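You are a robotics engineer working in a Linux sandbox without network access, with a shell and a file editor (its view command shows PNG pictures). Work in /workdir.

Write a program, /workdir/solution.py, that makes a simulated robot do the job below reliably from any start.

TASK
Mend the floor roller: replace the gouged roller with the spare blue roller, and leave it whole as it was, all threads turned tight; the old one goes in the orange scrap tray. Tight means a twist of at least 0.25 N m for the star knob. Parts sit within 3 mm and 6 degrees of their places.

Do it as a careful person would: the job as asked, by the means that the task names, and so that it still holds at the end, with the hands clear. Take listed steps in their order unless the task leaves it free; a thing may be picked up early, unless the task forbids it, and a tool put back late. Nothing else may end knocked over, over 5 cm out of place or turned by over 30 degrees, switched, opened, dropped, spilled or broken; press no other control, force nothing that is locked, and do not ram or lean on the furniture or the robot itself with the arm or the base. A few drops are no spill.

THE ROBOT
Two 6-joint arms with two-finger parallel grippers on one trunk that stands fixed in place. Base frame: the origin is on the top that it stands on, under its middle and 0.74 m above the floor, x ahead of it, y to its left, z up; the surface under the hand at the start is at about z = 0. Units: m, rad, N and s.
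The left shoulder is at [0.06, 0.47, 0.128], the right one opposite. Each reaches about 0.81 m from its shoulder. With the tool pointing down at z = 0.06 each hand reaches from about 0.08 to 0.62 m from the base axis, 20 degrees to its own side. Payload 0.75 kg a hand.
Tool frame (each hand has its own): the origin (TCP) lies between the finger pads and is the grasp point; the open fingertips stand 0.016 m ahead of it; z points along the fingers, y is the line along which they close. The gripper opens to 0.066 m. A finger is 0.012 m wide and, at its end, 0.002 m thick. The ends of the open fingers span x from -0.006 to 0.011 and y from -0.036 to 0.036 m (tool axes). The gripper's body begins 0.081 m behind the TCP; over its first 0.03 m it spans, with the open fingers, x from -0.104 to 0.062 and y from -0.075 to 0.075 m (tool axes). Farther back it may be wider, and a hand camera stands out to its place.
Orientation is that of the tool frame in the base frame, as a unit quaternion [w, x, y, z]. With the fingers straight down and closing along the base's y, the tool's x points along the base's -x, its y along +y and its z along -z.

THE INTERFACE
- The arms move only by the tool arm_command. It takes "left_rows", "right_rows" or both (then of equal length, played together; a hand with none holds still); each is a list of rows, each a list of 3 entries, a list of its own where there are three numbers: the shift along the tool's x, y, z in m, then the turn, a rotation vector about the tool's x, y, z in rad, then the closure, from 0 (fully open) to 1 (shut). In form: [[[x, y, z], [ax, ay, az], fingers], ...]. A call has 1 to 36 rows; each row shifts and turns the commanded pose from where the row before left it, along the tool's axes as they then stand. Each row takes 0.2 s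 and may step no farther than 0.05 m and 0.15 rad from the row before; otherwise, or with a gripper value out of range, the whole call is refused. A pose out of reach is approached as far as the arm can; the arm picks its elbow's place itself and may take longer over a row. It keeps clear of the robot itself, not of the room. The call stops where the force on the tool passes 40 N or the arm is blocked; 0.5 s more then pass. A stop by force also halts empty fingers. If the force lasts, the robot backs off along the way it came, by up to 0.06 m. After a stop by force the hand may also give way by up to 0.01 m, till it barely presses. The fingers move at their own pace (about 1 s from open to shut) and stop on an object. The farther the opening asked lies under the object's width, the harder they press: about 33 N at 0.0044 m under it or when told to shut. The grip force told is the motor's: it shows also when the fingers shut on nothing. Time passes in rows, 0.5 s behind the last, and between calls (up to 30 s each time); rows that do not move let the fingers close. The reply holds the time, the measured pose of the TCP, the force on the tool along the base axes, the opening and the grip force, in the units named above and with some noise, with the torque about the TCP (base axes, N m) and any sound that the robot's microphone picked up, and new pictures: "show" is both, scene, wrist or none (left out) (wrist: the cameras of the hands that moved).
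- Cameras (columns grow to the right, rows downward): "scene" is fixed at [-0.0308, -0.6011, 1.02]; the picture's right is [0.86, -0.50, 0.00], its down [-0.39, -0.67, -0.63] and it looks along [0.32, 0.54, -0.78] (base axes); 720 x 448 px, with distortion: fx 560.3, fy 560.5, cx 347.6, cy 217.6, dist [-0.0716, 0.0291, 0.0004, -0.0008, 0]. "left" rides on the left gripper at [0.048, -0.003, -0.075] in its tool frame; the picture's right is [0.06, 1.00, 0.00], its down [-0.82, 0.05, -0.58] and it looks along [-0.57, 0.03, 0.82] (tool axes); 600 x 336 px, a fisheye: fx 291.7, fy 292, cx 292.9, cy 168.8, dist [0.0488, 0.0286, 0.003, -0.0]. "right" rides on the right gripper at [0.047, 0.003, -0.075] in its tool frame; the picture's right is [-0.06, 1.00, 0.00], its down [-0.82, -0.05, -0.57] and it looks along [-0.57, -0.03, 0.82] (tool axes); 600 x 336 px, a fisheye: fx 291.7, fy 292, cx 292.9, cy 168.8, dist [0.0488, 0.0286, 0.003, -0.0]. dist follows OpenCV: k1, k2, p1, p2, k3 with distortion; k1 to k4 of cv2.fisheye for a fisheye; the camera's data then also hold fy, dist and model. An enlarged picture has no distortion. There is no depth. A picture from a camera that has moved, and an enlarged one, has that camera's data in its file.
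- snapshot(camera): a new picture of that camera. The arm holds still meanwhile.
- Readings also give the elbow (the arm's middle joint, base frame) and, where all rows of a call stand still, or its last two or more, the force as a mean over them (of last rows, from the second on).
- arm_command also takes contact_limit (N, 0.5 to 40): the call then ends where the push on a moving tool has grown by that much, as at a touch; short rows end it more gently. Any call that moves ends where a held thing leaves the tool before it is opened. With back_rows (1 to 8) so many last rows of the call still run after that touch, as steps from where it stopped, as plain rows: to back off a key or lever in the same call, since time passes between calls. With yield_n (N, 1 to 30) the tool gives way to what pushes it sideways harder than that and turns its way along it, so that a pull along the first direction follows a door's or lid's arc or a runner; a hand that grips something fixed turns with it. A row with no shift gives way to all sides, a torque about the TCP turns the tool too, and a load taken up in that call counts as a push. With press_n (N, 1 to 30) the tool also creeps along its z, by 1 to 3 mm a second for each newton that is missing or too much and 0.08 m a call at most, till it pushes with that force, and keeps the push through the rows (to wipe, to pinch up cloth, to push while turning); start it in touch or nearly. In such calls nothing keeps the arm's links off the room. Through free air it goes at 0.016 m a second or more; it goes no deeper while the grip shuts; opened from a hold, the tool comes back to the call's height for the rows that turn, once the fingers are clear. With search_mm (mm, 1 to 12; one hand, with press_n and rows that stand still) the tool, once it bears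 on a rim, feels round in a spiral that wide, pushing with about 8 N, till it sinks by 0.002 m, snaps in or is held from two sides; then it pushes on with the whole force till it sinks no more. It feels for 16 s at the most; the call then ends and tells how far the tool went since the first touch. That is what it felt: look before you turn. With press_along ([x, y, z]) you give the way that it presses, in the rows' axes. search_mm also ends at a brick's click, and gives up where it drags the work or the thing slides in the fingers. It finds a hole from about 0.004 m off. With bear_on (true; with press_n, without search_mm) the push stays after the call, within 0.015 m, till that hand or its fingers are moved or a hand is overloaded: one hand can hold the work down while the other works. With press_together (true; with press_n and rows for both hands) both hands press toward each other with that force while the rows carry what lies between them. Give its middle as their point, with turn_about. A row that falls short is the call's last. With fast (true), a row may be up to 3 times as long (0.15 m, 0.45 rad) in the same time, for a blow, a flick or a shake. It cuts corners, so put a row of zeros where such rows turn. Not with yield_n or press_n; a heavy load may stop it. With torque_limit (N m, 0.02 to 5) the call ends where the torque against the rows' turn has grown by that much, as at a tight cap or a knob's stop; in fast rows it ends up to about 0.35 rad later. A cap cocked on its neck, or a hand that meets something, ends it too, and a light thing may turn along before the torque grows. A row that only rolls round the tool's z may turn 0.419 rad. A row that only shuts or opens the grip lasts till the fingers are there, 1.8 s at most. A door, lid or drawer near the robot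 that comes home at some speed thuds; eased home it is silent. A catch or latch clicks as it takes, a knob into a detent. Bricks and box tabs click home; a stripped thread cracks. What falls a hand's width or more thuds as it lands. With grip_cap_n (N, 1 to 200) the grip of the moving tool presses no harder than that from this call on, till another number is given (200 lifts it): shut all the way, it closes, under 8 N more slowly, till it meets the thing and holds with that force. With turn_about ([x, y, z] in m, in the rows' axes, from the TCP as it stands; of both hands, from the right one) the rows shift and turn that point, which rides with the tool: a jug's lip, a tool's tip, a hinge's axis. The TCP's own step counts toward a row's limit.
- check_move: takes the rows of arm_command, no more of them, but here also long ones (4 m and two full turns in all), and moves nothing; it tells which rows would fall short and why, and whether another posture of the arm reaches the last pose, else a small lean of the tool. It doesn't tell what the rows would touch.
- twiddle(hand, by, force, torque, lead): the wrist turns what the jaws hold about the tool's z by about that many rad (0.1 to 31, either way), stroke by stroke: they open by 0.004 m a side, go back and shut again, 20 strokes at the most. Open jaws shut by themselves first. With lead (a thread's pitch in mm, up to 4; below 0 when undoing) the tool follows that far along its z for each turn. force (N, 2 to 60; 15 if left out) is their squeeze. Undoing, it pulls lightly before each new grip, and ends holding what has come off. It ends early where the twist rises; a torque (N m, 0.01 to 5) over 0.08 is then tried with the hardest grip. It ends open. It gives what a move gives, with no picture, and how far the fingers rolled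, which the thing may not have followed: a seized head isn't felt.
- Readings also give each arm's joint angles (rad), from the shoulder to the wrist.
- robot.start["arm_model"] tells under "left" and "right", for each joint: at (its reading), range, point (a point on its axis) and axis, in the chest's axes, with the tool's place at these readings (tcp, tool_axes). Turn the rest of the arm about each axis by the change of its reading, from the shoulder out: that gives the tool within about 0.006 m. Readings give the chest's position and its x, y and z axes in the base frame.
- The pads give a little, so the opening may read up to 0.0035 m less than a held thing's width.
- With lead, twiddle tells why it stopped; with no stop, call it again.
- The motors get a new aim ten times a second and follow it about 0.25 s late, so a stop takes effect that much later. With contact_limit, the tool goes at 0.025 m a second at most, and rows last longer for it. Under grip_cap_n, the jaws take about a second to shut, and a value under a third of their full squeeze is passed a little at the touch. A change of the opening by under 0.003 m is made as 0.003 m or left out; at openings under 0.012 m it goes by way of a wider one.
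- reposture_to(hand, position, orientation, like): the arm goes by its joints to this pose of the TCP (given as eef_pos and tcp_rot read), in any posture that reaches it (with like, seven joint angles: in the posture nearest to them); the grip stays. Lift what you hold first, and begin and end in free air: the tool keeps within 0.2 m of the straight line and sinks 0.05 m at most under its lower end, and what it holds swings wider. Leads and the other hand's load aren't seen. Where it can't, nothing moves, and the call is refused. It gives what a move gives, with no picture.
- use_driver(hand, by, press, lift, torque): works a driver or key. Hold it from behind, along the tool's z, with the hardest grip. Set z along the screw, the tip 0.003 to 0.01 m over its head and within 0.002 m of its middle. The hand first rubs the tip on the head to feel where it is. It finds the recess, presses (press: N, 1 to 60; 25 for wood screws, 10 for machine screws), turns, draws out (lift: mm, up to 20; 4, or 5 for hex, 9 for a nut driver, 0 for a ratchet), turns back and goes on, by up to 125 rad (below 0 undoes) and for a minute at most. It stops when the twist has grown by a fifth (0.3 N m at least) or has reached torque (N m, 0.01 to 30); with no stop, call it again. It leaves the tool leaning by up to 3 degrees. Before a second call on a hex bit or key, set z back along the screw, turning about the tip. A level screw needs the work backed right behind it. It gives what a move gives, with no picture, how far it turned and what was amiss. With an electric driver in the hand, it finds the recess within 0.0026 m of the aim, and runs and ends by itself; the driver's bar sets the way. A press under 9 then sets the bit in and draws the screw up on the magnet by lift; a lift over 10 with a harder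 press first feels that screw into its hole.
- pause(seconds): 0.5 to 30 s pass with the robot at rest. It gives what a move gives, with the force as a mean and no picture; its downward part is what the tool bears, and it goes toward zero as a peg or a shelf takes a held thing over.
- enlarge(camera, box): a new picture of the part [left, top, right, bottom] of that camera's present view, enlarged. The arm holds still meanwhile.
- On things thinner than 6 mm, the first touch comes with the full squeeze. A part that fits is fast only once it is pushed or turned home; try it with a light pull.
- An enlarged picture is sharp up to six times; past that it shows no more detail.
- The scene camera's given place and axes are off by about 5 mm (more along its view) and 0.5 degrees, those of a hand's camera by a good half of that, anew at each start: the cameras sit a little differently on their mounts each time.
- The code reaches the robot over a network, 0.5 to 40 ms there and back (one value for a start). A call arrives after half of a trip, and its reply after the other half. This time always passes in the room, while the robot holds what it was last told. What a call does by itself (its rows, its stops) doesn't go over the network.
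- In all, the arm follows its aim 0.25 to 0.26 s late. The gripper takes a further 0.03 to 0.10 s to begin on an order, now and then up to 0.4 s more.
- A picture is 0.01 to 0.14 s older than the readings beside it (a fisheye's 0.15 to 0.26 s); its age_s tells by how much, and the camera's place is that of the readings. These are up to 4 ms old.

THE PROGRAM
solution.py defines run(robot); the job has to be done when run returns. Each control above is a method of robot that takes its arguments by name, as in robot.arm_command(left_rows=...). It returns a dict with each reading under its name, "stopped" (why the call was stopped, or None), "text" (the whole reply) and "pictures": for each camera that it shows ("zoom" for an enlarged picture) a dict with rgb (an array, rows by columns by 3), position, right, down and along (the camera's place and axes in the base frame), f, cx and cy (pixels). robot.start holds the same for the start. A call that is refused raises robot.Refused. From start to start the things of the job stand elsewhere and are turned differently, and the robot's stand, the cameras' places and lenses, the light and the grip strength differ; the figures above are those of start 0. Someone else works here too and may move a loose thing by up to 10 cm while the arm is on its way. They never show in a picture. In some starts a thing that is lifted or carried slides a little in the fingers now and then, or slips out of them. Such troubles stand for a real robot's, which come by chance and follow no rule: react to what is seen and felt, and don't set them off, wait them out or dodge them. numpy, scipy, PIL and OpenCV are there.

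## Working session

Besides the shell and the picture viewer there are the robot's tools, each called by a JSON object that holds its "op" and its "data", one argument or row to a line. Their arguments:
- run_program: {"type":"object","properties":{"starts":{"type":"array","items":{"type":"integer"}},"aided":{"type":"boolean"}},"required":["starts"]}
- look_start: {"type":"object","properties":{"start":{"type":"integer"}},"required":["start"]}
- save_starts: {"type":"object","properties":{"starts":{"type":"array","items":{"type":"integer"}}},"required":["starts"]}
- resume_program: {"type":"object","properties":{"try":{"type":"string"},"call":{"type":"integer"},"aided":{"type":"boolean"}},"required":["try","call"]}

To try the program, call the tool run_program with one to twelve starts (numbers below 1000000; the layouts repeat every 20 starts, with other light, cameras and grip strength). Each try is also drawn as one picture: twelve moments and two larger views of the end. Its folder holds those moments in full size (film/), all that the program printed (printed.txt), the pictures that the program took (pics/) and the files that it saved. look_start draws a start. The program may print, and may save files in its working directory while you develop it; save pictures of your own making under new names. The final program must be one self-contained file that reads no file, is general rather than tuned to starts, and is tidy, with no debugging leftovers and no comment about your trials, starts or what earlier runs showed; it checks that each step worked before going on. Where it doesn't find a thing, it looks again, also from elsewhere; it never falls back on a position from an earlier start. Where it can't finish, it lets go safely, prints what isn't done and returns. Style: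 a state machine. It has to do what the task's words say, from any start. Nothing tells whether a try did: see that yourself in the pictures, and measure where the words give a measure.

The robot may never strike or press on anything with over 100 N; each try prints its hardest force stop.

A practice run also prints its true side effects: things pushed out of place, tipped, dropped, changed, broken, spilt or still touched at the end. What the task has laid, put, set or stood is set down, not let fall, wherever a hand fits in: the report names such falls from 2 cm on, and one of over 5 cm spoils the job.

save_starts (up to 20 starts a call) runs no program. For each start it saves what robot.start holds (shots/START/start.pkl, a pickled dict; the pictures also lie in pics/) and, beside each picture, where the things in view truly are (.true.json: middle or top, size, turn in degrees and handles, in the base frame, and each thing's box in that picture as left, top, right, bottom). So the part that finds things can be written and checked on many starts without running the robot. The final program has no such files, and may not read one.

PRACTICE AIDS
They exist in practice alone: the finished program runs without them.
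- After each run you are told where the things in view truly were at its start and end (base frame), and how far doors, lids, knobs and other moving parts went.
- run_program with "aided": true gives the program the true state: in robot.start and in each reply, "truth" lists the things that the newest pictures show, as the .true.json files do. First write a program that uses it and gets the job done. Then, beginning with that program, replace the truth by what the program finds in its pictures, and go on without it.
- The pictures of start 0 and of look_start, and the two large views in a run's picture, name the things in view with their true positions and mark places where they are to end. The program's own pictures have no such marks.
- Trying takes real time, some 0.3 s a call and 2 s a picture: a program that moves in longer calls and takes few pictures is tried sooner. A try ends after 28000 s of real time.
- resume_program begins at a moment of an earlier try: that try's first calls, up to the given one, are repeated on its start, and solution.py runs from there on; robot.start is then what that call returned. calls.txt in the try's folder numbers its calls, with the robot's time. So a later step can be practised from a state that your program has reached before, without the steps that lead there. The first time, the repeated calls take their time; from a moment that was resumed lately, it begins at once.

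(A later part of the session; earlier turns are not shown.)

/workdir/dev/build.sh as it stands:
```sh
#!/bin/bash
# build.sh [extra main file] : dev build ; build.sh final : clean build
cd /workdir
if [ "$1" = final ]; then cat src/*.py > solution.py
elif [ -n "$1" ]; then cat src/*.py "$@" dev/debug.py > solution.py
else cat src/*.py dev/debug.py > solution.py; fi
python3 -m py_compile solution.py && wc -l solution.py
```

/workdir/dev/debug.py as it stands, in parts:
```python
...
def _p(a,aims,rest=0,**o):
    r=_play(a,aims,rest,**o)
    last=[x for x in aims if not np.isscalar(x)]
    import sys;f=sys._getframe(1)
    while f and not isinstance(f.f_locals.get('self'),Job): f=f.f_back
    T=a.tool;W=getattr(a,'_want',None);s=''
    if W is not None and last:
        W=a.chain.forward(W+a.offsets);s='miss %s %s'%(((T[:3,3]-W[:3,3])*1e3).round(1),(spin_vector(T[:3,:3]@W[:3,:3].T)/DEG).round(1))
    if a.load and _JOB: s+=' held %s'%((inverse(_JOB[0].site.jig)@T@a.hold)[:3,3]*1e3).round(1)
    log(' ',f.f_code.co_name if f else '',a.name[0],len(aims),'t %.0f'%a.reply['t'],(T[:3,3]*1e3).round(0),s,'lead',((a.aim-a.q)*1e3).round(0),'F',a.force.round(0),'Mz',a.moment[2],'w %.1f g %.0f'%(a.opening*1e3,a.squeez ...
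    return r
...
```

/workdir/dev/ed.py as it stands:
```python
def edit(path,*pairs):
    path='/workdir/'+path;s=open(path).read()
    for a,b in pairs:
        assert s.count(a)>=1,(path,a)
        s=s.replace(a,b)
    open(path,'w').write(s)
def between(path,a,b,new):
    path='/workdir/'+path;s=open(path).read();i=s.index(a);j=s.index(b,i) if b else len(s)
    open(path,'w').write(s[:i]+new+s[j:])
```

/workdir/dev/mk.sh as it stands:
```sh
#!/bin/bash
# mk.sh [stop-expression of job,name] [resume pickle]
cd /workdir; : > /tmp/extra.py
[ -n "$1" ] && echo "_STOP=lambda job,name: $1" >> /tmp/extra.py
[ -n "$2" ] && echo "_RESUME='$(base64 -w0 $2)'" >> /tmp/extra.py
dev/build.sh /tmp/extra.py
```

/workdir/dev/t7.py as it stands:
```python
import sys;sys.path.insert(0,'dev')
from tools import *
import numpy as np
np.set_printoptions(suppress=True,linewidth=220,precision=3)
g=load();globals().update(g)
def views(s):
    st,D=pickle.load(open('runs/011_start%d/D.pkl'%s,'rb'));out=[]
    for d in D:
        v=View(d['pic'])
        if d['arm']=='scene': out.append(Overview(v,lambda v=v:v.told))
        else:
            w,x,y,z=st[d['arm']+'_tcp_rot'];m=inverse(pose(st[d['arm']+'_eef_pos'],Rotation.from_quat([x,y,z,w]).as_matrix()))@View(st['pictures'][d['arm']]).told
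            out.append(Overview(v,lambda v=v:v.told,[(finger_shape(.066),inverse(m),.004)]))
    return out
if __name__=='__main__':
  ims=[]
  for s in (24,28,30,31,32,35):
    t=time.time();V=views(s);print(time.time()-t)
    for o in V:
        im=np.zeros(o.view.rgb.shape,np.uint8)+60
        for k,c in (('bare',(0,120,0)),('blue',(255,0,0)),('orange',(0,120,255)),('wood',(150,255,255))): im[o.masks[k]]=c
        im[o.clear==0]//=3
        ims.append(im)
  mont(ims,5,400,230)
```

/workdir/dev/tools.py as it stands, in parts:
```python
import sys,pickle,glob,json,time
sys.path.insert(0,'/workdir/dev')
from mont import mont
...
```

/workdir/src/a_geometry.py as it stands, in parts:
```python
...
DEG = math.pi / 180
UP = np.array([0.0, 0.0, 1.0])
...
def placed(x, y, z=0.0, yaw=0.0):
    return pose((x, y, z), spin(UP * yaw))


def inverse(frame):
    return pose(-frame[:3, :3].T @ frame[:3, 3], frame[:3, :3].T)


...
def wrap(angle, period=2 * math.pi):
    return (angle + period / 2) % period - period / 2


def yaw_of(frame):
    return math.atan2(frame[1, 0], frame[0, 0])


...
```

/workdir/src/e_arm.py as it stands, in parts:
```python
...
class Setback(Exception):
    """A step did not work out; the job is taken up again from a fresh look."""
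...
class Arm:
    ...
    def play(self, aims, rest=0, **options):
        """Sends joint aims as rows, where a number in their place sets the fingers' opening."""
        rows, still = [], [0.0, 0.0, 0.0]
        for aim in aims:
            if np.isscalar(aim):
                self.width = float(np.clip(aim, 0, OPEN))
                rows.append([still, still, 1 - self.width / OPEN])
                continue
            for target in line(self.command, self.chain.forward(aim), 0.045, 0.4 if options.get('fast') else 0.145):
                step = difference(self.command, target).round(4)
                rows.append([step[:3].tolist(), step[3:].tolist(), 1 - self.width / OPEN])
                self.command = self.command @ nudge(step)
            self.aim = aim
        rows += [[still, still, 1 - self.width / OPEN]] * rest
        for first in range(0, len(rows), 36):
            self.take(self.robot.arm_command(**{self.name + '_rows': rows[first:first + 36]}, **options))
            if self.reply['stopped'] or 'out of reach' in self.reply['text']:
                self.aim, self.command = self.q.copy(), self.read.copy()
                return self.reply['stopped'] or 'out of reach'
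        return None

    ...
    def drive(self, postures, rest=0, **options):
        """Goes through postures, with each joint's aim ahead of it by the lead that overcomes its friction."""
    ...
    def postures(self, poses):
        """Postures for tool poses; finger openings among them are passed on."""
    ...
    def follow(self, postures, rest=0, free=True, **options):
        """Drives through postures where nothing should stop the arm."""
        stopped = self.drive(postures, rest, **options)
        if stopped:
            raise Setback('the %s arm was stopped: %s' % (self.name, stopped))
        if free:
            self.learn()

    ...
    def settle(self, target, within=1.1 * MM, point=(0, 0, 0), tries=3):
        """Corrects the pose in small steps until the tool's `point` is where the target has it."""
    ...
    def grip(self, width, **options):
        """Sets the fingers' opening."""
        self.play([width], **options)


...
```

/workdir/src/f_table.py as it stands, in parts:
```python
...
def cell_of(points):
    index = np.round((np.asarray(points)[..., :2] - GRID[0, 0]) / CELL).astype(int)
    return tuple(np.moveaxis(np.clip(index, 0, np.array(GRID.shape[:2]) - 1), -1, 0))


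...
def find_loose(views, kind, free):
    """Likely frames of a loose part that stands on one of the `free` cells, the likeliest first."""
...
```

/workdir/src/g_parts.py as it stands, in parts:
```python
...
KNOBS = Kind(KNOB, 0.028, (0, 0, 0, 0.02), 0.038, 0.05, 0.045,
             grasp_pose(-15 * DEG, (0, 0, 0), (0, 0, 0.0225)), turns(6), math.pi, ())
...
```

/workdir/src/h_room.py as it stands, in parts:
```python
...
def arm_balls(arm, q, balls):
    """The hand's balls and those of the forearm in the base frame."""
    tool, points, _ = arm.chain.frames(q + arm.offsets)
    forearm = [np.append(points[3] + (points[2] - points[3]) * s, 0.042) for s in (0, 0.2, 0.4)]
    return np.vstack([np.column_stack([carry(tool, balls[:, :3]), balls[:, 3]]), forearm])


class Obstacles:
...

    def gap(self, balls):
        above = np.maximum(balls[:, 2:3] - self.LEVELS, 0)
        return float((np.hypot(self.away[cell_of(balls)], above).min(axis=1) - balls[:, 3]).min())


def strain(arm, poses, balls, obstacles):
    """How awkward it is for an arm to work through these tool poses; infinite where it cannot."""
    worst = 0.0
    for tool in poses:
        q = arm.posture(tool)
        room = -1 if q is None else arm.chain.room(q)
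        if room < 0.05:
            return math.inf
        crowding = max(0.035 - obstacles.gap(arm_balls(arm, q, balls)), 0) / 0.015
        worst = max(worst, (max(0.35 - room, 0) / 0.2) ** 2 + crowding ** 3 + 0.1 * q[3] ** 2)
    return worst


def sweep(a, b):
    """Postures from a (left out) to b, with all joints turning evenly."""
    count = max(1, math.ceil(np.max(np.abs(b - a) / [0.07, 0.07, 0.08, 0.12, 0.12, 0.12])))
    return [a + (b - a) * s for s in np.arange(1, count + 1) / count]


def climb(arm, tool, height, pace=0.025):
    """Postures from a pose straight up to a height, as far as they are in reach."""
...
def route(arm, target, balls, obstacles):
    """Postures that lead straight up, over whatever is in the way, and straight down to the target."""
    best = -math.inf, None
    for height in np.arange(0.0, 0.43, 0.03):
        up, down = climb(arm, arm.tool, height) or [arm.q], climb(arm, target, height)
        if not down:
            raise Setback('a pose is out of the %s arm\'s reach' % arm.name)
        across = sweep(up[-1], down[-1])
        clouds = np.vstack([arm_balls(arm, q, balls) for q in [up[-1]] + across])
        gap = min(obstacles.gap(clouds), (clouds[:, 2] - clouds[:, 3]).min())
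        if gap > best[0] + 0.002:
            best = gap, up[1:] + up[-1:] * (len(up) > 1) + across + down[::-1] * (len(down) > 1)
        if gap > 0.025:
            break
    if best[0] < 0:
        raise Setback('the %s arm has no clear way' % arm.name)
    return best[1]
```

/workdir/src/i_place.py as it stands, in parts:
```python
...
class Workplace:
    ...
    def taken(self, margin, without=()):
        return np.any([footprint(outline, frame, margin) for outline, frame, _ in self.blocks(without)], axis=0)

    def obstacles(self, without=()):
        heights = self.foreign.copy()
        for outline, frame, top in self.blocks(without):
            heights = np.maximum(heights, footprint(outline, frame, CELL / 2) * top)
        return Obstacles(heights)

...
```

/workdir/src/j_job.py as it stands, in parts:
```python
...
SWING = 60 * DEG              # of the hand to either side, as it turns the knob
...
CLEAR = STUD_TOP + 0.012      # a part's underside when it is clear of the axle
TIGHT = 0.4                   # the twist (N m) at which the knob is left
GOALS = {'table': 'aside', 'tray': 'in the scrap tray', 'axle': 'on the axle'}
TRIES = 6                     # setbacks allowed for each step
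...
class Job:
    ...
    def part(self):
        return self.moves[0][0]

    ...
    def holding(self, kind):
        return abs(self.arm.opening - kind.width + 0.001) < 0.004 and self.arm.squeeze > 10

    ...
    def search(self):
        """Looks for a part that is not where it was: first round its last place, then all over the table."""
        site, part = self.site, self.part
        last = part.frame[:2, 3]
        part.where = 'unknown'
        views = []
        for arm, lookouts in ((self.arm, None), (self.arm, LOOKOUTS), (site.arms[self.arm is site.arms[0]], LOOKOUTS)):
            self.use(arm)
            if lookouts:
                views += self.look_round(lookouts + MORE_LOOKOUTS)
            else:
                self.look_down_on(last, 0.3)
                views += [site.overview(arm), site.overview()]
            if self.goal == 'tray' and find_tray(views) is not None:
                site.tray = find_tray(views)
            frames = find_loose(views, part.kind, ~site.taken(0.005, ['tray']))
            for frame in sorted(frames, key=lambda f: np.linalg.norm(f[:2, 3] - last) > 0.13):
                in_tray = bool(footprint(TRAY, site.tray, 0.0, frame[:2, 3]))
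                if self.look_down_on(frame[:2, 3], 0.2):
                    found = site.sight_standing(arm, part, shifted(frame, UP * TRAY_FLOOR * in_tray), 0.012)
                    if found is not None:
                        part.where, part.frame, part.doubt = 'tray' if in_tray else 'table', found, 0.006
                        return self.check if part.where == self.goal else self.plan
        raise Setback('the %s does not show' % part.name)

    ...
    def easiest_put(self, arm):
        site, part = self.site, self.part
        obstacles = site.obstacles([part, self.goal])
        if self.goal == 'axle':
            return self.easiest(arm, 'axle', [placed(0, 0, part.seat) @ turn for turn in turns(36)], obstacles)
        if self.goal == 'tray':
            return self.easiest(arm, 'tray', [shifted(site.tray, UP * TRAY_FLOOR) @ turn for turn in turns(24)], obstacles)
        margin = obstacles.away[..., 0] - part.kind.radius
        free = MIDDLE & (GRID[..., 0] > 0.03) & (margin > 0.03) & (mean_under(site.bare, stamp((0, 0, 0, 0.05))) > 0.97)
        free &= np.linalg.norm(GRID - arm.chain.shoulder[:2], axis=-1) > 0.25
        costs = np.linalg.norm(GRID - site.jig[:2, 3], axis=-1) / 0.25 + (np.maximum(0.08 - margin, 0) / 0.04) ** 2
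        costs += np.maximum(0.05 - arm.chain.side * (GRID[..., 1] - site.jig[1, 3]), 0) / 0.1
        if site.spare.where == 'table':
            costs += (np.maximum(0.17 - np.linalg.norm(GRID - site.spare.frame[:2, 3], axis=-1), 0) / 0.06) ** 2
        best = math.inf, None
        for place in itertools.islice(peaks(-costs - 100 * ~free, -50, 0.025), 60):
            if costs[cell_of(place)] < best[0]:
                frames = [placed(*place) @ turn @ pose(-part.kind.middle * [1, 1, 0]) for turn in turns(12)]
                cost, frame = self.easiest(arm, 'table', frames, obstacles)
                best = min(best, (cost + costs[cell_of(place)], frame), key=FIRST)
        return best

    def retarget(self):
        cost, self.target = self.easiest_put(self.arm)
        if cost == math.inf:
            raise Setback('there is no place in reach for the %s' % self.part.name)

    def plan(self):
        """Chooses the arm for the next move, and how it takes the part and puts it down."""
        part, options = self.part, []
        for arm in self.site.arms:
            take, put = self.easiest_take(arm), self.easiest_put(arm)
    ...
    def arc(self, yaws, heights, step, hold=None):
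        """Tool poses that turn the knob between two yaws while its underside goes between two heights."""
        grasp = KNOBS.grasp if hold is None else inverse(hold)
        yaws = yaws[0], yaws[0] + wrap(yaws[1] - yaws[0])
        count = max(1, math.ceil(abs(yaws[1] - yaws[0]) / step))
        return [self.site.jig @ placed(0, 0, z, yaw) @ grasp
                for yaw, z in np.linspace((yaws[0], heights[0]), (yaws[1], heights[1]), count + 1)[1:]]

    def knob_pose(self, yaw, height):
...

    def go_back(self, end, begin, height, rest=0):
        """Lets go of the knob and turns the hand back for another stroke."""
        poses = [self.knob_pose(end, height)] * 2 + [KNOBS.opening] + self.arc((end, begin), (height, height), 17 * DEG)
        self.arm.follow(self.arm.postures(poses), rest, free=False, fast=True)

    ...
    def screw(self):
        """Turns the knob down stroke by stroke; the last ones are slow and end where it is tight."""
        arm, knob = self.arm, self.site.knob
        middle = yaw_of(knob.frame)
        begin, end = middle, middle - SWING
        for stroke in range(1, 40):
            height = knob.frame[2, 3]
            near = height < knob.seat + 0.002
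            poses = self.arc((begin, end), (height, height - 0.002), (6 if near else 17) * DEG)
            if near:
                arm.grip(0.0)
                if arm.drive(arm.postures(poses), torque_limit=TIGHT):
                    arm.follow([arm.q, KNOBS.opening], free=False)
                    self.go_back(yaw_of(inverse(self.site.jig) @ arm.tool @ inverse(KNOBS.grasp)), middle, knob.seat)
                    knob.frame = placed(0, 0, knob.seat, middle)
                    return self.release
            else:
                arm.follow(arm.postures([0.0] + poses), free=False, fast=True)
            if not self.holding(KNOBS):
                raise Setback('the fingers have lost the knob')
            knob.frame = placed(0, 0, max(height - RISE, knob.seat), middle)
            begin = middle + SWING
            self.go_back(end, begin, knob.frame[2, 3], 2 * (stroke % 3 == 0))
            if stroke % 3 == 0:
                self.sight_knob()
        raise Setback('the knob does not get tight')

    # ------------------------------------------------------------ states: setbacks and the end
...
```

```bash
cd /workdir
cat > /tmp/e.py <<'E'
import sys;sys.path.insert(0,'/workdir/dev')
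from ed import *
edit('src/j_job.py',
("TIGHT = 0.4                   # the twist (N m) at which the knob is left\n",
 "SNUG, TIGHT = 0.3, 0.55       # twists (N m, with the joints' friction) at which the knob is seated, and is left\n"),
("""                if arm.drive(arm.postures(poses), torque_limit=TIGHT):
                    arm.follow([arm.q, KNOBS.opening], free=False)
                    self.go_back(yaw_of(inverse(self.site.jig) @ arm.tool @ inverse(KNOBS.grasp)), middle, knob.seat)
                    knob.frame = placed(0, 0, knob.seat, middle)
                    return self.release
""","""                if arm.drive(arm.postures(poses), torque_limit=SNUG):
                    knob.frame = placed(0, 0, knob.seat, middle)
                    self.go_back(self.hand_yaw(), middle, knob.seat)
                    return self.tighten
"""),
("""the last ones are slow and end where it is tight.""","""the last ones are slow and end where it is seated."""),
("""        raise Setback('the knob does not get tight')
""","""        raise Setback('the knob does not get down to the plate')

    def tighten(self):
        \"\"\"Turns the knob on in small steps till it resists enough; it is tight once a fresh grip hardly turns it.\"\"\"
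        arm, knob = self.arm, self.site.knob
        middle = yaw_of(knob.frame)
        for _ in range(8):
            arm.settle(self.knob_pose(middle, knob.seat), tries=2)
            arm.grip(0.0)
            for tool in self.arc((middle, middle - SWING), (knob.seat, knob.seat), 2.5 * DEG):
                arm.follow(arm.postures([tool]), free=False)
                twist = min(arm.moment @ UP, -arm.moment @ arm.tool[:3, 2])
                if twist > TIGHT:
                    break
            if not self.holding(KNOBS):
                raise Setback('the fingers have lost the knob')
            end = self.hand_yaw()
            self.go_back(end, middle, knob.seat)
            if twist > TIGHT and wrap(middle - end) < 7 * DEG:
                return self.release
        raise Setback('the knob does not get tight')
"""),
("""    def go_back(self""","""    def hand_yaw(self):
        return yaw_of(inverse(self.site.jig) @ self.arm.tool @ inverse(KNOBS.grasp))

    def go_back(self"""),
("""            frames = find_loose(views, part.kind, ~site.taken(0.005, ['tray']))""",
 """            frames = find_loose(views, part.kind, ~site.taken(0.005, ['tray']))"""),
("""                    if found is not None:
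                        part.where, part.frame, part.doubt = 'tray'""","""                    if found is not None and not footprint_hit(site, found):
                        part.where, part.frame, part.doubt = 'tray'"""),
)
edit('src/j_job.py',("not footprint_hit(site, found)","not site.taken(0.005, ['tray'])[cell_of(found[:2, 3])]"))
edit('src/e_arm.py',
("""                self.aim, self.command = self.q.copy(), self.read.copy()
                return self.reply['stopped'] or 'out of reach'""","""                self.aim, self.command, self.bias = self.q.copy(), self.read.copy(), self.SAG.copy()
                return self.reply['stopped'] or 'out of reach'"""))
edit('src/h_room.py',
("""    def gap(self, balls):
        above = np.maximum(balls[:, 2:3] - self.LEVELS, 0)
        return float((np.hypot(self.away[cell_of(balls)], above).min(axis=1) - balls[:, 3]).min())
""","""    def gaps(self, balls):
        above = np.maximum(balls[:, 2:3] - self.LEVELS, 0)
        return np.hypot(self.away[cell_of(balls)], above).min(axis=1) - balls[:, 3]
"""),
("""        crowding = max(0.035 - obstacles.gap(arm_balls(arm, q, balls)), 0) / 0.015
        worst = max(worst, (max(0.35 - room, 0) / 0.2) ** 2 + crowding ** 3 + 0.1 * q[3] ** 2)""",
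"""        crowding = np.linalg.norm(np.maximum(0.035 - obstacles.gaps(arm_balls(arm, q, balls)), 0), 6) / 0.017
        worst = max(worst, (max(0.35 - room, 0) / 0.2) ** 2 + crowding ** 3 + 0.1 * q[3] ** 2)"""))
between('src/h_room.py',"    best = -math.inf, None\n    for height",None,'''    best = math.inf, None
    for height in np.arange(0.0, 0.43, 0.03):
        up, down = climb(arm, arm.tool, height) or [arm.q], climb(arm, target, height)
        if not down:
            raise Setback('a pose is out of the %s arm\\'s reach' % arm.name)
        across = sweep(up[-1], down[-1])
        clouds = [arm_balls(arm, q, balls) for q in [up[-1]] + across]
        gaps = np.array([np.minimum(obstacles.gaps(cloud), cloud[:, 2] - cloud[:, 3]) for cloud in clouds])
        crowding = np.linalg.norm(np.maximum(0.025 - gaps.min(axis=0), 0))
        if crowding < best[0] - 0.002 and np.all(gaps > np.minimum(gaps[[0, -1]].min(axis=0), 0) - 0.005):
            best = crowding, up[1:] + up[-1:] * (len(up) > 1) + across + down[::-1] * (len(down) > 1)
        if best[0] == 0:
            break
    if best[1] is None:
        raise Setback('the %s arm has no clear way' % arm.name)
    return best[1]
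''')
edit('dev/debug.py',("'Mz',a.moment[2],","'Mz',a.moment[2],'t6 %.2f'%(-a.moment@T[:3,2]),"))
E
python3 /tmp/e.py; sed -i 's/if best\[0\] == 0:/if best[0] <= 0.002:/' src/h_room.py; cat dev/t9.py | head -50
```

```text
from t7 import *
class Rb: pass
for s in (24,28,30,31,32,35):
    V=views(s);rb=Rb();rb.start=pickle.load(open('runs/011_start%d/D.pkl'%s,'rb'))[0]
    job=Job(rb);site=job.site;t=time.time()
    c=find_stacks([V[4],V[2],V[3]]);print(s,'stacks',np.array(c).round(3).tolist())
    site.calibration.place[:2]={24:(.3,0),28:(.15,0),30:(.2,.1),31:(.25,0),32:(.25,.1),35:(.3,.05)}[s];site.jig_found=True
    site.tray=find_tray(V);sp=find_loose(V,ROLLERS,MIDDLE&~site.taken(.015));print('  tray',site.tray[:2,3],'spares',[f[:2,3].round(3).tolist() for f in sp])
    site.spare.where,site.spare.frame='table',sp[0];site.chart(V);job.arm=site.arms[0]
    job.use=lambda a:setattr(job,'arm',a);o=[]
    while job.moves:
        job.plan();p=job.part
        o.append('%s %s %.0f>(%.2f,%.2f) %.0f [%.1f %.1f]'%(job.arm.name[0],p.name[:3],yaw_of(p.frame)/DEG,*job.target[:2,3],yaw_of(job.target)/DEG,job.easiest_take(job.arm)[0],job.easiest_put(job.arm)[0]))
        p.where,p.frame=job.goal,job.target;job.moves.pop(0)
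    print('  ',' | '.join(o),'%.0fs'%(time.time()-t))
```

```bash
cd /workdir && python3 dev/t9.py 2>&1 | cut -c1-520; dev/mk.sh "job.setbacks>3"
```

```text
24 stacks [[0.295, -0.005], [0.185, -0.075], [0.365, 0.005]]
  tray [ 0.253 -0.29 ] spares [[0.205, -0.07], [0.445, 0.09]]
   l sta -60>(0.30,0.15) -60 [0.9 0.6] | l sid 0>(0.16,0.11) 90 [0.1 0.8] | l out 10>(0.24,0.25) -120 [0.2 1.2] | l spa -20>(0.05,0.14) -120 [0.0 1.2] | r gou -10>(0.25,-0.29) 180 [0.2 0.0] | r spa 10>(0.00,0.00) -10 [0.2 0.2] | r spa 100>(0.00,0.00) 20 [0.7 0.0] | l out -140>(0.00,0.00) 10 [0.1 0.2] | l sid 90>(0.00,0.00) 0 [0.0 0.1] | l sta -60>(0.00,0.00) -60 [0.0 0.9] 4s
28 stacks [[0.15, 0.01], [0.145, -0.115]]
  tray [ 0.243 -0.277] spares [[0.135, -0.1]]
   l sta -60>(0.15,0.15) -60 [0.0 0.6] | l sid 0>(0.02,0.20) 60 [0.2 1.0] | l out -30>(0.25,0.26) 90 [0.3 1.1] | l spa -20>(0.26,0.14) -120 [0.1 0.9] | r gou 30>(0.24,-0.28) -173 [1.9 0.0] | r spa 30>(0.00,0.00) 30 [0.5 1.9] | l spa -40>(0.00,0.00) -20 [0.1 0.1] | l out 90>(0.00,0.00) -30 [0.0 0.3] | l sid 60>(0.00,0.00) 0 [0.0 0.2] | l sta -60>(0.00,0.00) -80 [0.0 0.0] 4s
30 stacks [[0.195, 0.09], [0.255, 0.13], [0.135, 0.05]]
  tray [ 0.273 -0.182] spares [[0.17, -0.055], [0.135, 0.065], [0.23, -0.015]]
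   l sta -60>(0.06,0.15) -90 [0.0 0.6] | l sid 0>(0.14,0.24) 0 [0.1 1.2] | r out 30>(0.42,-0.05) 120 [0.2 1.2] | l spa -20>(0.03,0.22) -60 [0.0 2.2] | r gou 30>(0.27,-0.18) 172 [0.2 0.0] | r spa -170>(0.00,0.00) 30 [0.6 0.2] | l spa -70>(0.00,0.00) -20 [0.0 0.0] | r out 130>(0.00,0.00) 30 [0.1 0.2] | l sid 0>(0.00,0.00) 0 [0.1 0.1] | l sta -90>(0.00,0.00) -70 [0.0 0.0] 4s
31 stacks [[0.245, 0.02], [0.31, -0.01], [0.18, 0.05]]
  tray [ 0.318 -0.133] spares [[0.315, 0.1]]
   l sta -60>(0.12,0.09) -90 [0.0 0.7] | l sid 0>(0.21,0.21) 180 [0.1 0.9] | l out 10>(0.05,0.19) 0 [0.2 1.2] | r spa 20>(0.12,-0.08) 90 [0.0 0.6] | r gou -10>(0.32,-0.13) 158 [0.1 0.1] | l spa -70>(0.00,0.00) 10 [1.2 0.1] | l spa -130>(0.00,0.00) -20 [0.3 0.0] | l out 20>(0.00,0.00) 10 [0.0 0.2] | l sid 180>(0.00,0.00) 0 [0.0 0.1] | l sta -90>(0.00,0.00) -70 [0.0 0.0] 4s
32 stacks [[0.265, 0.11], [0.21, 0.065], [0.145, -0.135]]
  tray [ 0.337 -0.066] spares [[0.14, -0.125], [0.32, 0.25], [0.21, 0.0], [0.445, 0.305]]
   l sta -60>(0.11,0.15) -90 [0.0 0.6] | l sid 0>(0.16,0.25) 0 [0.1 1.1] | l out 20>(0.03,0.22) 30 [0.1 1.3] | l spa -20>(0.10,0.06) -120 [0.0 2.2] | l gou 20>(0.34,-0.07) -0 [0.1 0.2] | l spa -100>(0.00,0.00) 20 [0.6 0.1] | l spa -120>(0.00,0.00) -20 [0.1 0.0] | l out 50>(0.00,0.00) 20 [0.0 0.1] | l sid 0>(0.00,0.00) 0 [0.2 0.1] | l sta -90>(0.00,0.00) -60 [0.0 0.0] 5s
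35 stacks [[0.3, 0.04], [0.355, 0.085], [0.245, -0.005]]
  tray [ 0.218 -0.155] spares [[0.31, 0.19], [0.36, 0.18]]
   l sta -60>(0.16,0.10) -90 [0.0 0.6] | l sid 0>(0.14,0.22) 60 [0.1 1.0] | l out 20>(0.03,0.19) 0 [0.1 1.4] | l spa -20>(0.18,0.00) -60 [0.0 1.8] | l gou 20>(0.22,-0.15) -45 [0.1 0.2] | l spa 10>(0.00,0.00) 20 [0.7 0.1] | l spa -60>(0.00,0.00) -20 [0.0 0.0] | l out 0>(0.00,0.00) 20 [0.1 0.1] | l sid 60>(0.00,0.00) 0 [0.0 0.1] | l sta -90>(0.00,0.00) -60 [0.0 0.0] 5s
1886 solution.py
```

{"op": "run_program", "data": {
  "starts": [60,62,63,65,66,67,69,71,72,73,75,78],
  "aided": false
}}

```text
start 60: the program ran to its end; ended at 591 s after 313 calls; force stops 0; side effects: none; picture: runs/017_start60/film.png
truly, at the start (base frame, m): blue roller middle [0.3, 0.05, 0.049], turned -90.0 degrees; nylon spacer middle [0.3, 0.05, 0.082], turned -90.0 degrees; spare blue roller middle [0.198, -0.027, 0.029], turned 62.0 degrees; nylon spacer middle [0.3, 0.05, 0.148], turned -90.0 degrees; blue roller middle [0.3, 0.05, 0.181], turned -90.0 degrees; side plate bar middle [0.321, 0.05, 0.215], turned -90.0 degrees; star knob middle [0.3, 0.05, 0.233], turned -90.0 degrees; gouged roller middle [0.3, 0.05, 0.115], turned -90.0 degrees; scrap top [0.331, -0.153, 0.004], turned 88.0 degrees; roller leaflet middle [0.502, 0.407, 0.133], turned -74.0 degrees; orange scrap tray middle [0.331, -0.153, 0.015], turned 88.0 degrees
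truly, at the end (base frame, m): blue roller middle [0.3, 0.05, 0.049], turned -90.0 degrees; nylon spacer middle [0.3, 0.05, 0.082], turned -90.0 degrees; spare blue roller middle [0.3, 0.05, 0.115], turned 130.0 degrees; nylon spacer middle [0.3, 0.05, 0.148], turned -92.0 degrees; blue roller middle [0.3, 0.05, 0.181], turned -89.0 degrees; side plate bar middle [0.321, 0.051, 0.215], turned -90.0 degrees; star knob middle [0.3, 0.05, 0.233], turned -98.0 degrees; gouged roller middle [0.338, -0.151, 0.033], turned -132.0 degrees; scrap top [0.331, -0.153, 0.004], turned 88.0 degrees; roller leaflet middle [0.502, 0.407, 0.133], turned -74.0 degrees
The floor roller is mended.
real 873 s, calls 313

start 62: the program ran to its end; ended at 593 s after 315 calls; force stops 0; side effects: none; picture: runs/017_start62/film.png
truly, at the start (base frame, m): blue roller middle [0.3, 0.1, 0.049], turned -90.0 degrees; spare blue roller middle [0.346, -0.012, 0.029], turned 83.0 degrees; blue roller middle [0.3, 0.1, 0.181], turned -90.0 degrees; side plate bar middle [0.321, 0.1, 0.215], turned -90.0 degrees; star knob middle [0.3, 0.1, 0.233], turned -90.0 degrees; gouged roller middle [0.3, 0.1, 0.115], turned -90.0 degrees; scrap top [0.291, -0.152, 0.004], turned 47.0 degrees; hand roller frame middle [0.45, 0.1, 0.121], turned -90.0 degrees
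truly, at the end (base frame, m): blue roller middle [0.3, 0.1, 0.049], turned -90.0 degrees; nylon spacer middle [0.3, 0.1, 0.082], turned -90.0 degrees; spare blue roller middle [0.3, 0.1, 0.115], turned 87.0 degrees; blue roller middle [0.3, 0.1, 0.181], turned -20.0 degrees; side plate bar middle [0.321, 0.1, 0.215], turned -90.0 degrees; star knob middle [0.3, 0.1, 0.233], turned -99.0 degrees; gouged roller middle [0.299, -0.151, 0.033], turned -138.0 degrees; scrap top [0.291, -0.152, 0.004], turned 47.0 degrees; roller leaflet middle [0.566, 0.406, 0.133], turned -86.0 degrees
Setback in grasp: the fingers do not get round the spare roller
The floor roller is mended.
real 864 s, calls 315

start 63: the program ran to its end; ended at 659 s after 351 calls; force stops 0; side effects: none; picture: runs/017_start63/film.png
truly, at the start (base frame, m): blue roller middle [0.2, 0.0, 0.049], turned -90.0 degrees; nylon spacer middle [0.2, 0.0, 0.082], turned -90.0 degrees; spare blue roller middle [0.194, -0.098, 0.029], turned -94.0 degrees; nylon spacer middle [0.2, 0.0, 0.148], turned -90.0 degrees; blue roller middle [0.2, 0.0, 0.181], turned -90.0 degrees; side plate bar middle [0.221, 0.0, 0.215], turned -90.0 degrees; star knob middle [0.2, 0.0, 0.233], turned -90.0 degrees; gouged roller middle [0.2, 0.0, 0.115], turned -90.0 degrees; scrap top [0.3, -0.27, 0.004], turned -90.0 degrees; roller leaflet middle [0.421, 0.312, 0.133], turned -108.0 degrees; hand roller frame middle [0.35, 0.0, 0.121], turned -90.0 degrees; orange scrap tray middle [0.3, -0.27, 0.015], turned -90.0 degrees
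truly, at the end (base frame, m): blue roller middle [0.2, 0.0, 0.049], turned -90.0 degrees; nylon spacer middle [0.2, 0.0, 0.082], turned -90.0 degrees; spare blue roller middle [0.2, 0.0, 0.115], turned -163.0 degrees; nylon spacer middle [0.2, 0.001, 0.148], turned -109.0 degrees; blue roller middle [0.2, 0.001, 0.181], turned -90.0 degrees; side plate bar middle [0.221, 0.001, 0.215], turned -90.0 degrees; star knob middle [0.2, 0.0, 0.233], turned -120.0 degrees; gouged roller middle [0.303, -0.272, 0.033], turned 167.0 degrees; scrap top [0.3, -0.27, 0.004], turned -90.0 degrees; roller leaflet middle [0.421, 0.312, 0.133], turned -108.0 degrees; orange scrap tray middle [0.3, -0.27, 0.015], turned -90.0 degrees
Setback in check: the star knob does not show on its seat
The floor roller is mended.
real 981 s, calls 351

start 65: the program ran to its end; ended at 616 s after 328 calls; force stops 0; side effects: none; picture: runs/017_start65/film.png
truly, at the start (base frame, m): blue roller middle [0.3, 0.05, 0.049], turned -90.0 degrees; nylon spacer middle [0.3, 0.05, 0.082], turned -90.0 degrees; spare blue roller middle [0.114, -0.067, 0.029], turned -178.0 degrees; nylon spacer middle [0.3, 0.05, 0.148], turned -90.0 degrees; blue roller middle [0.3, 0.05, 0.181], turned -90.0 degrees; side plate bar middle [0.321, 0.05, 0.215], turned -90.0 degrees; star knob middle [0.3, 0.05, 0.233], turned -90.0 degrees; gouged roller middle [0.3, 0.05, 0.115], turned -90.0 degrees; scrap top [0.4, -0.22, 0.004], turned -90.0 degrees; roller leaflet middle [0.569, 0.4, 0.133], turned -78.0 degrees; orange scrap tray middle [0.4, -0.22, 0.015], turned -90.0 degrees
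truly, at the end (base frame, m): blue roller middle [0.299, 0.05, 0.049], turned -90.0 degrees; nylon spacer middle [0.299, 0.05, 0.082], turned -90.0 degrees; spare blue roller middle [0.3, 0.051, 0.115], turned 49.0 degrees; nylon spacer middle [0.3, 0.05, 0.148], turned -81.0 degrees; blue roller middle [0.299, 0.05, 0.181], turned -80.0 degrees; side plate bar middle [0.321, 0.05, 0.215], turned -90.0 degrees; star knob middle [0.3, 0.05, 0.233], turned -112.0 degrees; gouged roller middle [0.407, -0.224, 0.033], turned -169.0 degrees; scrap top [0.4, -0.22, 0.004], turned -90.0 degrees; roller leaflet middle [0.569, 0.4, 0.133], turned -78.0 degrees
The floor roller is mended.
real 935 s, calls 328

start 66: the program did not end by itself; ended at 33496 s after 27387 calls; force stops 0; side effects: none; picture: runs/017_start66/film.png
truly, at the start (base frame, m): blue roller middle [0.25, 0.05, 0.049], turned -90.0 degrees; nylon spacer middle [0.25, 0.05, 0.082], turned -90.0 degrees; spare blue roller middle [0.185, -0.089, 0.029], turned -45.0 degrees; nylon spacer middle [0.25, 0.05, 0.148], turned -90.0 degrees; blue roller middle [0.25, 0.05, 0.181], turned -90.0 degrees; side plate bar middle [0.271, 0.05, 0.215], turned -90.0 degrees; star knob middle [0.25, 0.05, 0.233], turned -90.0 degrees; gouged roller middle [0.25, 0.05, 0.115], turned -90.0 degrees; scrap top [0.35, -0.22, 0.004], turned -90.0 degrees; roller leaflet middle [0.462, 0.381, 0.133], turned -95.0 degrees; orange scrap tray middle [0.35, -0.22, 0.015], turned -90.0 degrees
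truly, at the end (base frame, m): blue roller middle [0.25, 0.05, 0.049], turned -90.0 degrees; nylon spacer middle [0.25, 0.05, 0.082], turned -90.0 degrees; spare blue roller middle [0.116, -0.093, 0.029], turned -88.0 degrees; nylon spacer middle [0.121, 0.055, 0.004], turned -160.0 degrees; blue roller middle [0.25, 0.296, 0.029], turned -51.0 degrees; side plate bar middle [0.118, 0.177, 0.004], turned 0.0 degrees; star knob middle [0.255, 0.189, 0.014], turned -90.0 degrees; gouged roller middle [0.352, -0.222, 0.033], turned -176.0 degrees; scrap top [0.35, -0.22, 0.004], turned -90.0 degrees; hand roller frame middle [0.399, 0.05, 0.121], turned -90.0 degrees; orange scrap tray middle [0.35, -0.22, 0.015], turned -90.0 degrees; roller leaflet middle [0.462, 0.381, 0.133], turned -95.0 degrees

Setback in bring: the right arm has no clear way
Setback in bring: the right arm has no clear way
Setback in bring: the right arm has no clear way
Setback in bring: the right arm has no clear way
Setback in bring: the right arm has no clear way
Setback in bring: the right arm has no clear way
Setback in bring: the right arm has no clear way
Setback in bring: the right arm has no clear way
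Setback in bring: the right arm has no clear way
Setback in bring: the right arm has no clear way
Setback in bring: the right arm has no clear way
Setback in bring: the right arm has no clear way
Setback in bring: the right arm has no clear way
Setback in bring: the right arm has no clear way
Setback in bring: the right arm has no clear way
Setback in bring: the right arm has no clear way
Setback in bring: the right arm has no clear way
Setback in bring: the right arm has no clear way
Setback in bring: the right arm has no clear way
Setback in bring: the right arm has no clear way
Setback in bring: the right arm has no clear way
Setback in bring: the right arm has no clear way
Setback in bring: the right arm has no clear way
Setback in bring: the right arm has no clear way
Setback in bring: the right arm has no clear way
Setback in bring: the right arm has no clear way
Setback in bring: the right arm has no clear way
Setback in bring: the right arm has no clear way
Setback in bring: the right arm has no clear way
Setback in bring: the right arm has no clear way
Setback in bring: the right arm has no clear way
Setback in bring: the right arm has no clear way
Setback in bring: the right arm has no clear way
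Setback in bring: the right arm has no clear way
Setback in bring: the right arm has no clear way
Setback in bring: the right arm has no clear way
Setback in bring: the right arm has no clear way
Setback in bring: the right arm has no clear way
Setback in bring: the right arm has no clear way
Setback in bring: the right arm has no clear way
Setback in bring: the right arm has no clear way
Setback in bring: the right arm has no clear way
Setback in bring: the right arm has no clear way
Setback in bring: the right arm has no clear way
Setback in bring: the right arm has no clear way
Setback in bring: the right arm has no clear way
Setback in bring: the right arm has no clear way
Setback in bring: the right arm has no clear way
Setback in bring: the right arm has no clear way
Setback in bring: the right arm has no clear way
Setback in bring: the right arm has no clear way

start 67: the program ran to its end; ended at 673 s after 355 calls; force stops 0; side effects: none; picture: runs/017_start67/film.png
truly, at the start (base frame, m): blue roller middle [0.3, 0.05, 0.049], turned -90.0 degrees; nylon spacer middle [0.3, 0.05, 0.082], turned -90.0 degrees; spare blue roller middle [0.298, -0.054, 0.029], turned -157.0 degrees; nylon spacer middle [0.3, 0.05, 0.148], turned -90.0 degrees; blue roller middle [0.3, 0.05, 0.181], turned -90.0 degrees; side plate bar middle [0.321, 0.05, 0.215], turned -90.0 degrees; star knob middle [0.3, 0.05, 0.233], turned -90.0 degrees; gouged roller middle [0.3, 0.05, 0.115], turned -90.0 degrees; scrap top [0.4, -0.22, 0.004], turned -90.0 degrees; roller leaflet middle [0.56, 0.38, 0.133], turned -85.0 degrees; orange scrap tray middle [0.4, -0.22, 0.015], turned -90.0 degrees
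truly, at the end (base frame, m): blue roller middle [0.3, 0.05, 0.049], turned -90.0 degrees; nylon spacer middle [0.3, 0.05, 0.082], turned -90.0 degrees; spare blue roller middle [0.3, 0.051, 0.115], turned -169.0 degrees; blue roller middle [0.3, 0.051, 0.181], turned -89.0 degrees; side plate bar middle [0.321, 0.051, 0.215], turned -90.0 degrees; star knob middle [0.3, 0.05, 0.233], turned -119.0 degrees; gouged roller middle [0.408, -0.217, 0.033], turned 37.0 degrees; scrap top [0.4, -0.22, 0.004], turned -90.0 degrees; roller leaflet middle [0.56, 0.38, 0.133], turned -85.0 degrees
Setback in bring: the right arm has no clear way
Setback in thread_on: the spare roller does not go over the axle
Setback in thread_on: the spacer does not go over the axle
The floor roller is mended.
real 976 s, calls 355

start 69: the program ran to its end; ended at 636 s after 325 calls; force stops 0; side effects: none; picture: runs/017_start69/film.png
truly, at the start (base frame, m): blue roller middle [0.25, 0.1, 0.049], turned -90.0 degrees; nylon spacer middle [0.25, 0.1, 0.082], turned -90.0 degrees; spare blue roller middle [0.175, -0.038, 0.029], turned -107.0 degrees; nylon spacer middle [0.25, 0.1, 0.148], turned -90.0 degrees; blue roller middle [0.25, 0.1, 0.181], turned -90.0 degrees; side plate bar middle [0.271, 0.1, 0.215], turned -90.0 degrees; star knob middle [0.25, 0.1, 0.233], turned -90.0 degrees; gouged roller middle [0.25, 0.1, 0.115], turned -90.0 degrees; scrap top [0.35, -0.17, 0.004], turned -90.0 degrees; hand roller frame middle [0.4, 0.1, 0.121], turned -90.0 degrees; orange scrap tray middle [0.35, -0.17, 0.015], turned -90.0 degrees
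truly, at the end (base frame, m): blue roller middle [0.25, 0.1, 0.049], turned -90.0 degrees; nylon spacer middle [0.25, 0.1, 0.082], turned -90.0 degrees; spare blue roller middle [0.25, 0.1, 0.115], turned -136.0 degrees; nylon spacer middle [0.25, 0.101, 0.148], turned -162.0 degrees; blue roller middle [0.25, 0.1, 0.181], turned -89.0 degrees; side plate bar middle [0.271, 0.1, 0.215], turned -89.0 degrees; star knob middle [0.25, 0.1, 0.233], turned -122.0 degrees; gouged roller middle [0.357, -0.167, 0.033], turned -139.0 degrees; scrap top [0.35, -0.17, 0.004], turned -90.0 degrees; roller leaflet middle [0.475, 0.428, 0.133], turned -91.0 degrees
The floor roller is mended.
real 915 s, calls 325

start 71: the program ran to its end; ended at 291 s after 136 calls; force stops 0; side effects: jr gouged is still touched; picture: runs/017_start71/film.png
truly, at the start (base frame, m): blue roller middle [0.25, 0.0, 0.049], turned -90.0 degrees; nylon spacer middle [0.25, 0.0, 0.082], turned -90.0 degrees; spare blue roller middle [0.329, 0.092, 0.029], turned 100.0 degrees; nylon spacer middle [0.25, 0.0, 0.148], turned -90.0 degrees; blue roller middle [0.25, 0.0, 0.181], turned -90.0 degrees; side plate bar middle [0.271, 0.0, 0.215], turned -90.0 degrees; star knob middle [0.25, 0.0, 0.233], turned -90.0 degrees; gouged roller middle [0.25, 0.0, 0.115], turned -90.0 degrees; scrap top [0.318, -0.135, 0.004], turned -88.0 degrees; roller leaflet middle [0.447, 0.366, 0.133], turned -72.0 degrees
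truly, at the end (base frame, m): blue roller middle [0.25, -0.001, 0.049], turned -90.0 degrees; nylon spacer middle [0.25, -0.001, 0.082], turned -90.0 degrees; spare blue roller middle [0.329, 0.092, 0.029], turned 100.0 degrees; nylon spacer middle [0.256, 0.287, 0.004], turned -131.0 degrees; blue roller middle [0.05, 0.168, 0.029], turned -101.0 degrees; side plate bar middle [0.193, 0.185, 0.004], turned 91.0 degrees; star knob middle [0.116, 0.07, 0.014], turned -120.0 degrees; gouged roller middle [0.25, 0.002, 0.284], turned -89.0 degrees; scrap top [0.318, -0.135, 0.004], turned -88.0 degrees; hand roller frame middle [0.399, 0.0, 0.121], turned -90.0 degrees; roller leaflet middle [0.447, 0.366, 0.133], turned -72.0 degrees; orange scrap tray middle [0.318, -0.135, 0.015], turned -88.0 degrees
Setback in find: the left arm has no clear way
Setback in bring: the right arm has no clear way
Setback in bring: the right arm has no clear way
Setback in bring: the right arm has no clear way
Setback in bring: the right arm has no clear way
dev stop at recover
real 413 s, calls 136

start 72: the program ran to its end; ended at 639 s after 347 calls; force stops 0; side effects: none; picture: runs/017_start72/film.png
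truly, at the start (base frame, m): blue roller middle [0.25, 0.1, 0.049], turned -90.0 degrees; nylon spacer middle [0.25, 0.1, 0.082], turned -90.0 degrees; spare blue roller middle [0.129, -0.132, 0.029], turned -153.0 degrees; nylon spacer middle [0.25, 0.1, 0.148], turned -90.0 degrees; blue roller middle [0.25, 0.1, 0.181], turned -90.0 degrees; side plate bar middle [0.271, 0.1, 0.215], turned -90.0 degrees; star knob middle [0.25, 0.1, 0.233], turned -90.0 degrees; gouged roller middle [0.25, 0.1, 0.115], turned -90.0 degrees; scrap top [0.323, -0.071, 0.004], turned 81.0 degrees; hand roller frame middle [0.4, 0.1, 0.121], turned -90.0 degrees; roller leaflet middle [0.439, 0.449, 0.133], turned -108.0 degrees
truly, at the end (base frame, m): blue roller middle [0.25, 0.101, 0.049], turned -90.0 degrees; nylon spacer middle [0.25, 0.101, 0.082], turned -90.0 degrees; spare blue roller middle [0.249, 0.101, 0.115], turned 77.0 degrees; nylon spacer middle [0.25, 0.101, 0.148], turned -91.0 degrees; blue roller middle [0.25, 0.101, 0.181], turned -110.0 degrees; side plate bar middle [0.271, 0.1, 0.215], turned -89.0 degrees; star knob middle [0.25, 0.1, 0.233], turned -109.0 degrees; gouged roller middle [0.33, -0.075, 0.033], turned -118.0 degrees; scrap top [0.323, -0.071, 0.004], turned 81.0 degrees; roller leaflet middle [0.439, 0.449, 0.133], turned -108.0 degrees; hand roller frame middle [0.399, 0.1, 0.121], turned -90.0 degrees
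The floor roller is mended.
real 972 s, calls 347

start 73: the program ran to its end; ended at 662 s after 348 calls; force stops 0; side effects: none; picture: runs/017_start73/film.png
truly, at the start (base frame, m): blue roller middle [0.25, 0.05, 0.049], turned -90.0 degrees; nylon spacer middle [0.25, 0.05, 0.082], turned -90.0 degrees; spare blue roller middle [0.277, -0.048, 0.029], turned -110.0 degrees; blue roller middle [0.25, 0.05, 0.181], turned -90.0 degrees; side plate bar middle [0.271, 0.05, 0.215], turned -90.0 degrees; star knob middle [0.25, 0.05, 0.233], turned -90.0 degrees; gouged roller middle [0.25, 0.05, 0.115], turned -90.0 degrees; scrap top [0.294, -0.187, 0.004], turned -1.0 degrees; roller leaflet middle [0.478, 0.388, 0.133], turned -82.0 degrees; orange scrap tray middle [0.294, -0.187, 0.015], turned -1.0 degrees
truly, at the end (base frame, m): blue roller middle [0.251, 0.05, 0.049], turned -90.0 degrees; nylon spacer middle [0.251, 0.05, 0.082], turned -90.0 degrees; spare blue roller middle [0.25, 0.05, 0.115], turned -133.0 degrees; nylon spacer middle [0.25, 0.05, 0.148], turned -90.0 degrees; blue roller middle [0.251, 0.05, 0.181], turned -95.0 degrees; side plate bar middle [0.272, 0.051, 0.215], turned -90.0 degrees; star knob middle [0.25, 0.05, 0.233], turned -122.0 degrees; gouged roller middle [0.296, -0.185, 0.033], turned -141.0 degrees; scrap top [0.294, -0.187, 0.004], turned -1.0 degrees; roller leaflet middle [0.478, 0.388, 0.133], turned -82.0 degrees
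Setback in check: the star knob does not show on its seat
The floor roller is mended.
real 957 s, calls 348

start 75: the program ran to its end; ended at 628 s after 330 calls; force stops 0; side effects: none; picture: runs/017_start75/film.png
truly, at the start (base frame, m): blue roller middle [0.3, 0.05, 0.049], turned -90.0 degrees; nylon spacer middle [0.3, 0.05, 0.082], turned -90.0 degrees; spare blue roller middle [0.336, 0.148, 0.029], turned -44.0 degrees; nylon spacer middle [0.3, 0.05, 0.148], turned -90.0 degrees; blue roller middle [0.3, 0.05, 0.181], turned -90.0 degrees; side plate bar middle [0.321, 0.05, 0.215], turned -90.0 degrees; star knob middle [0.3, 0.05, 0.233], turned -90.0 degrees; gouged roller middle [0.3, 0.05, 0.115], turned -90.0 degrees; scrap top [0.217, -0.165, 0.004], turned 165.0 degrees; hand roller frame middle [0.45, 0.05, 0.121], turned -90.0 degrees; roller leaflet middle [0.544, 0.405, 0.133], turned -104.0 degrees; orange scrap tray middle [0.217, -0.165, 0.015], turned 165.0 degrees
truly, at the end (base frame, m): blue roller middle [0.3, 0.05, 0.049], turned -90.0 degrees; nylon spacer middle [0.3, 0.05, 0.082], turned -90.0 degrees; spare blue roller middle [0.3, 0.05, 0.115], turned 35.0 degrees; nylon spacer middle [0.3, 0.05, 0.148], turned -91.0 degrees; blue roller middle [0.3, 0.05, 0.181], turned -100.0 degrees; side plate bar middle [0.321, 0.05, 0.215], turned -89.0 degrees; star knob middle [0.3, 0.05, 0.233], turned -112.0 degrees; gouged roller middle [0.221, -0.166, 0.033], turned -139.0 degrees; scrap top [0.217, -0.165, 0.004], turned 165.0 degrees; roller leaflet middle [0.544, 0.405, 0.133], turned -104.0 degrees
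The floor roller is mended.
real 888 s, calls 330

start 78: the program ran to its end; ended at 511 s after 258 calls; force stops 0; side effects: none; picture: runs/017_start78/film.png
truly, at the start (base frame, m): blue roller middle [0.15, 0.0, 0.049], turned -90.0 degrees; spare blue roller middle [0.144, -0.123, 0.029], turned -161.0 degrees; blue roller middle [0.15, 0.0, 0.181], turned -90.0 degrees; side plate bar middle [0.171, 0.0, 0.215], turned -90.0 degrees; star knob middle [0.15, 0.0, 0.233], turned -90.0 degrees; gouged roller middle [0.15, 0.0, 0.115], turned -90.0 degrees; scrap top [0.25, -0.27, 0.004], turned -90.0 degrees; roller leaflet middle [0.385, 0.361, 0.133], turned -73.0 degrees; hand roller frame middle [0.3, 0.0, 0.121], turned -90.0 degrees; orange scrap tray middle [0.25, -0.27, 0.015], turned -90.0 degrees
truly, at the end (base frame, m): blue roller middle [0.15, 0.0, 0.049], turned -90.0 degrees; spare blue roller middle [0.15, 0.001, 0.115], turned -151.0 degrees; blue roller middle [0.151, 0.001, 0.181], turned -101.0 degrees; side plate bar middle [0.217, 0.251, 0.004], turned 33.0 degrees; gouged roller middle [0.231, -0.281, 0.033], turned 53.0 degrees; scrap top [0.25, -0.27, 0.004], turned -90.0 degrees; hand roller frame middle [0.3, 0.0, 0.121], turned -90.0 degrees; orange scrap tray middle [0.25, -0.27, 0.015], turned -90.0 degrees
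Setback in check: the outer roller does not show on its seat
Setback in search_axle: the floor roller does not show
Setback in check: the outer roller does not show on its seat
Setback in check: the outer roller does not show on its seat
dev stop at recover
real 731 s, calls 258
```

```bash
cd /workdir; du -sh runs/017_start66; df -h . | tail -1; grep -n "!!" runs/017_start66/log.txt | head -5; grep -c . runs/017_start66/log.txt
```

```text
2.0G	runs/017_start66
/dev/vda        252G  4.6G   77G   6% /
206:[145]    !! Setback('the right arm has no clear way')
211:[146]    !! Setback('the right arm has no clear way')
216:[147]    !! Setback('the right arm has no clear way')
246:[162]    !! Setback('the right arm has no clear way')
251:[163]    !! Setback('the right arm has no clear way')
63231
```

```bash
cd /workdir && for s in 60 62 63 65 67 69 71 72 73 75 78; do echo "-- $s"; grep -E "!!|heard|stopped in" runs/017_start$s/log.txt | cut -c1-150; done
```

```text
-- 60
[299]    reply arm_command 574.5 stopped in row 3 (left hand): the torque grew by the amount asked; the commanded pose is now the measured one ['stopp
-- 62
[147]    !! Setback('the fingers do not get round the spare roller')
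[301]    reply arm_command 576.7 stopped in row 4 (left hand): the torque grew by the amount asked; the commanded pose is now the measured one ['stopp
-- 63
[302]    reply arm_command 602.1 stopped in row 5 (left hand): the torque grew by the amount asked; the commanded pose is now the measured one ['stopp
[327]    !! Setback('the star knob does not show on its seat')
[339]    reply arm_command 643.5 stopped in row 2 (left hand): the torque grew by the amount asked; the commanded pose is now the measured one ['stopp
-- 65
[303]    reply arm_command 591.0 stopped in row 3 (left hand): the torque grew by the amount asked; the commanded pose is now the measured one ['stopp
-- 67
[130]    !! Setback('the right arm has no clear way')
[167]    !! Setback('the spare roller does not go over the axle')
[204]    !! Setback('the spacer does not go over the axle')
[333]    reply arm_command 650.2 stopped in row 3 (left hand): the torque grew by the amount asked; the commanded pose is now the measured one ['stopp
-- 69
[301]    reply arm_command 611.2 stopped in row 5 (left hand): the torque grew by the amount asked; the commanded pose is now the measured one ['stopp
-- 71
[109]    !! Setback('the left arm has no clear way')
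[133]    !! Setback('the right arm has no clear way')
[134]    !! Setback('the right arm has no clear way')
[135]    !! Setback('the right arm has no clear way')
[136]    !! Setback('the right arm has no clear way')
-- 72
[297]    reply arm_command 592.2 stopped in row 16 (left hand): the torque grew by the amount asked; the commanded pose is now the measured one ['stop
-- 73
[303]    reply arm_command 607.0 stopped in row 5 (left hand): the torque grew by the amount asked; the commanded pose is now the measured one ['stopp
[325]    !! Setback('the star knob does not show on its seat')
[336]    reply arm_command 648.2 stopped in row 3 (left hand): the torque grew by the amount asked; the commanded pose is now the measured one ['stopp
-- 75
[307]    reply arm_command 603.4 stopped in row 4 (left hand): the torque grew by the amount asked; the commanded pose is now the measured one ['stopp
-- 78
[245]    !! Setback('the outer roller does not show on its seat')
[248]    !! Setback('the floor roller does not show')
[253]    !! Setback('the outer roller does not show on its seat')
[258]    !! Setback('the outer roller does not show on its seat')
```

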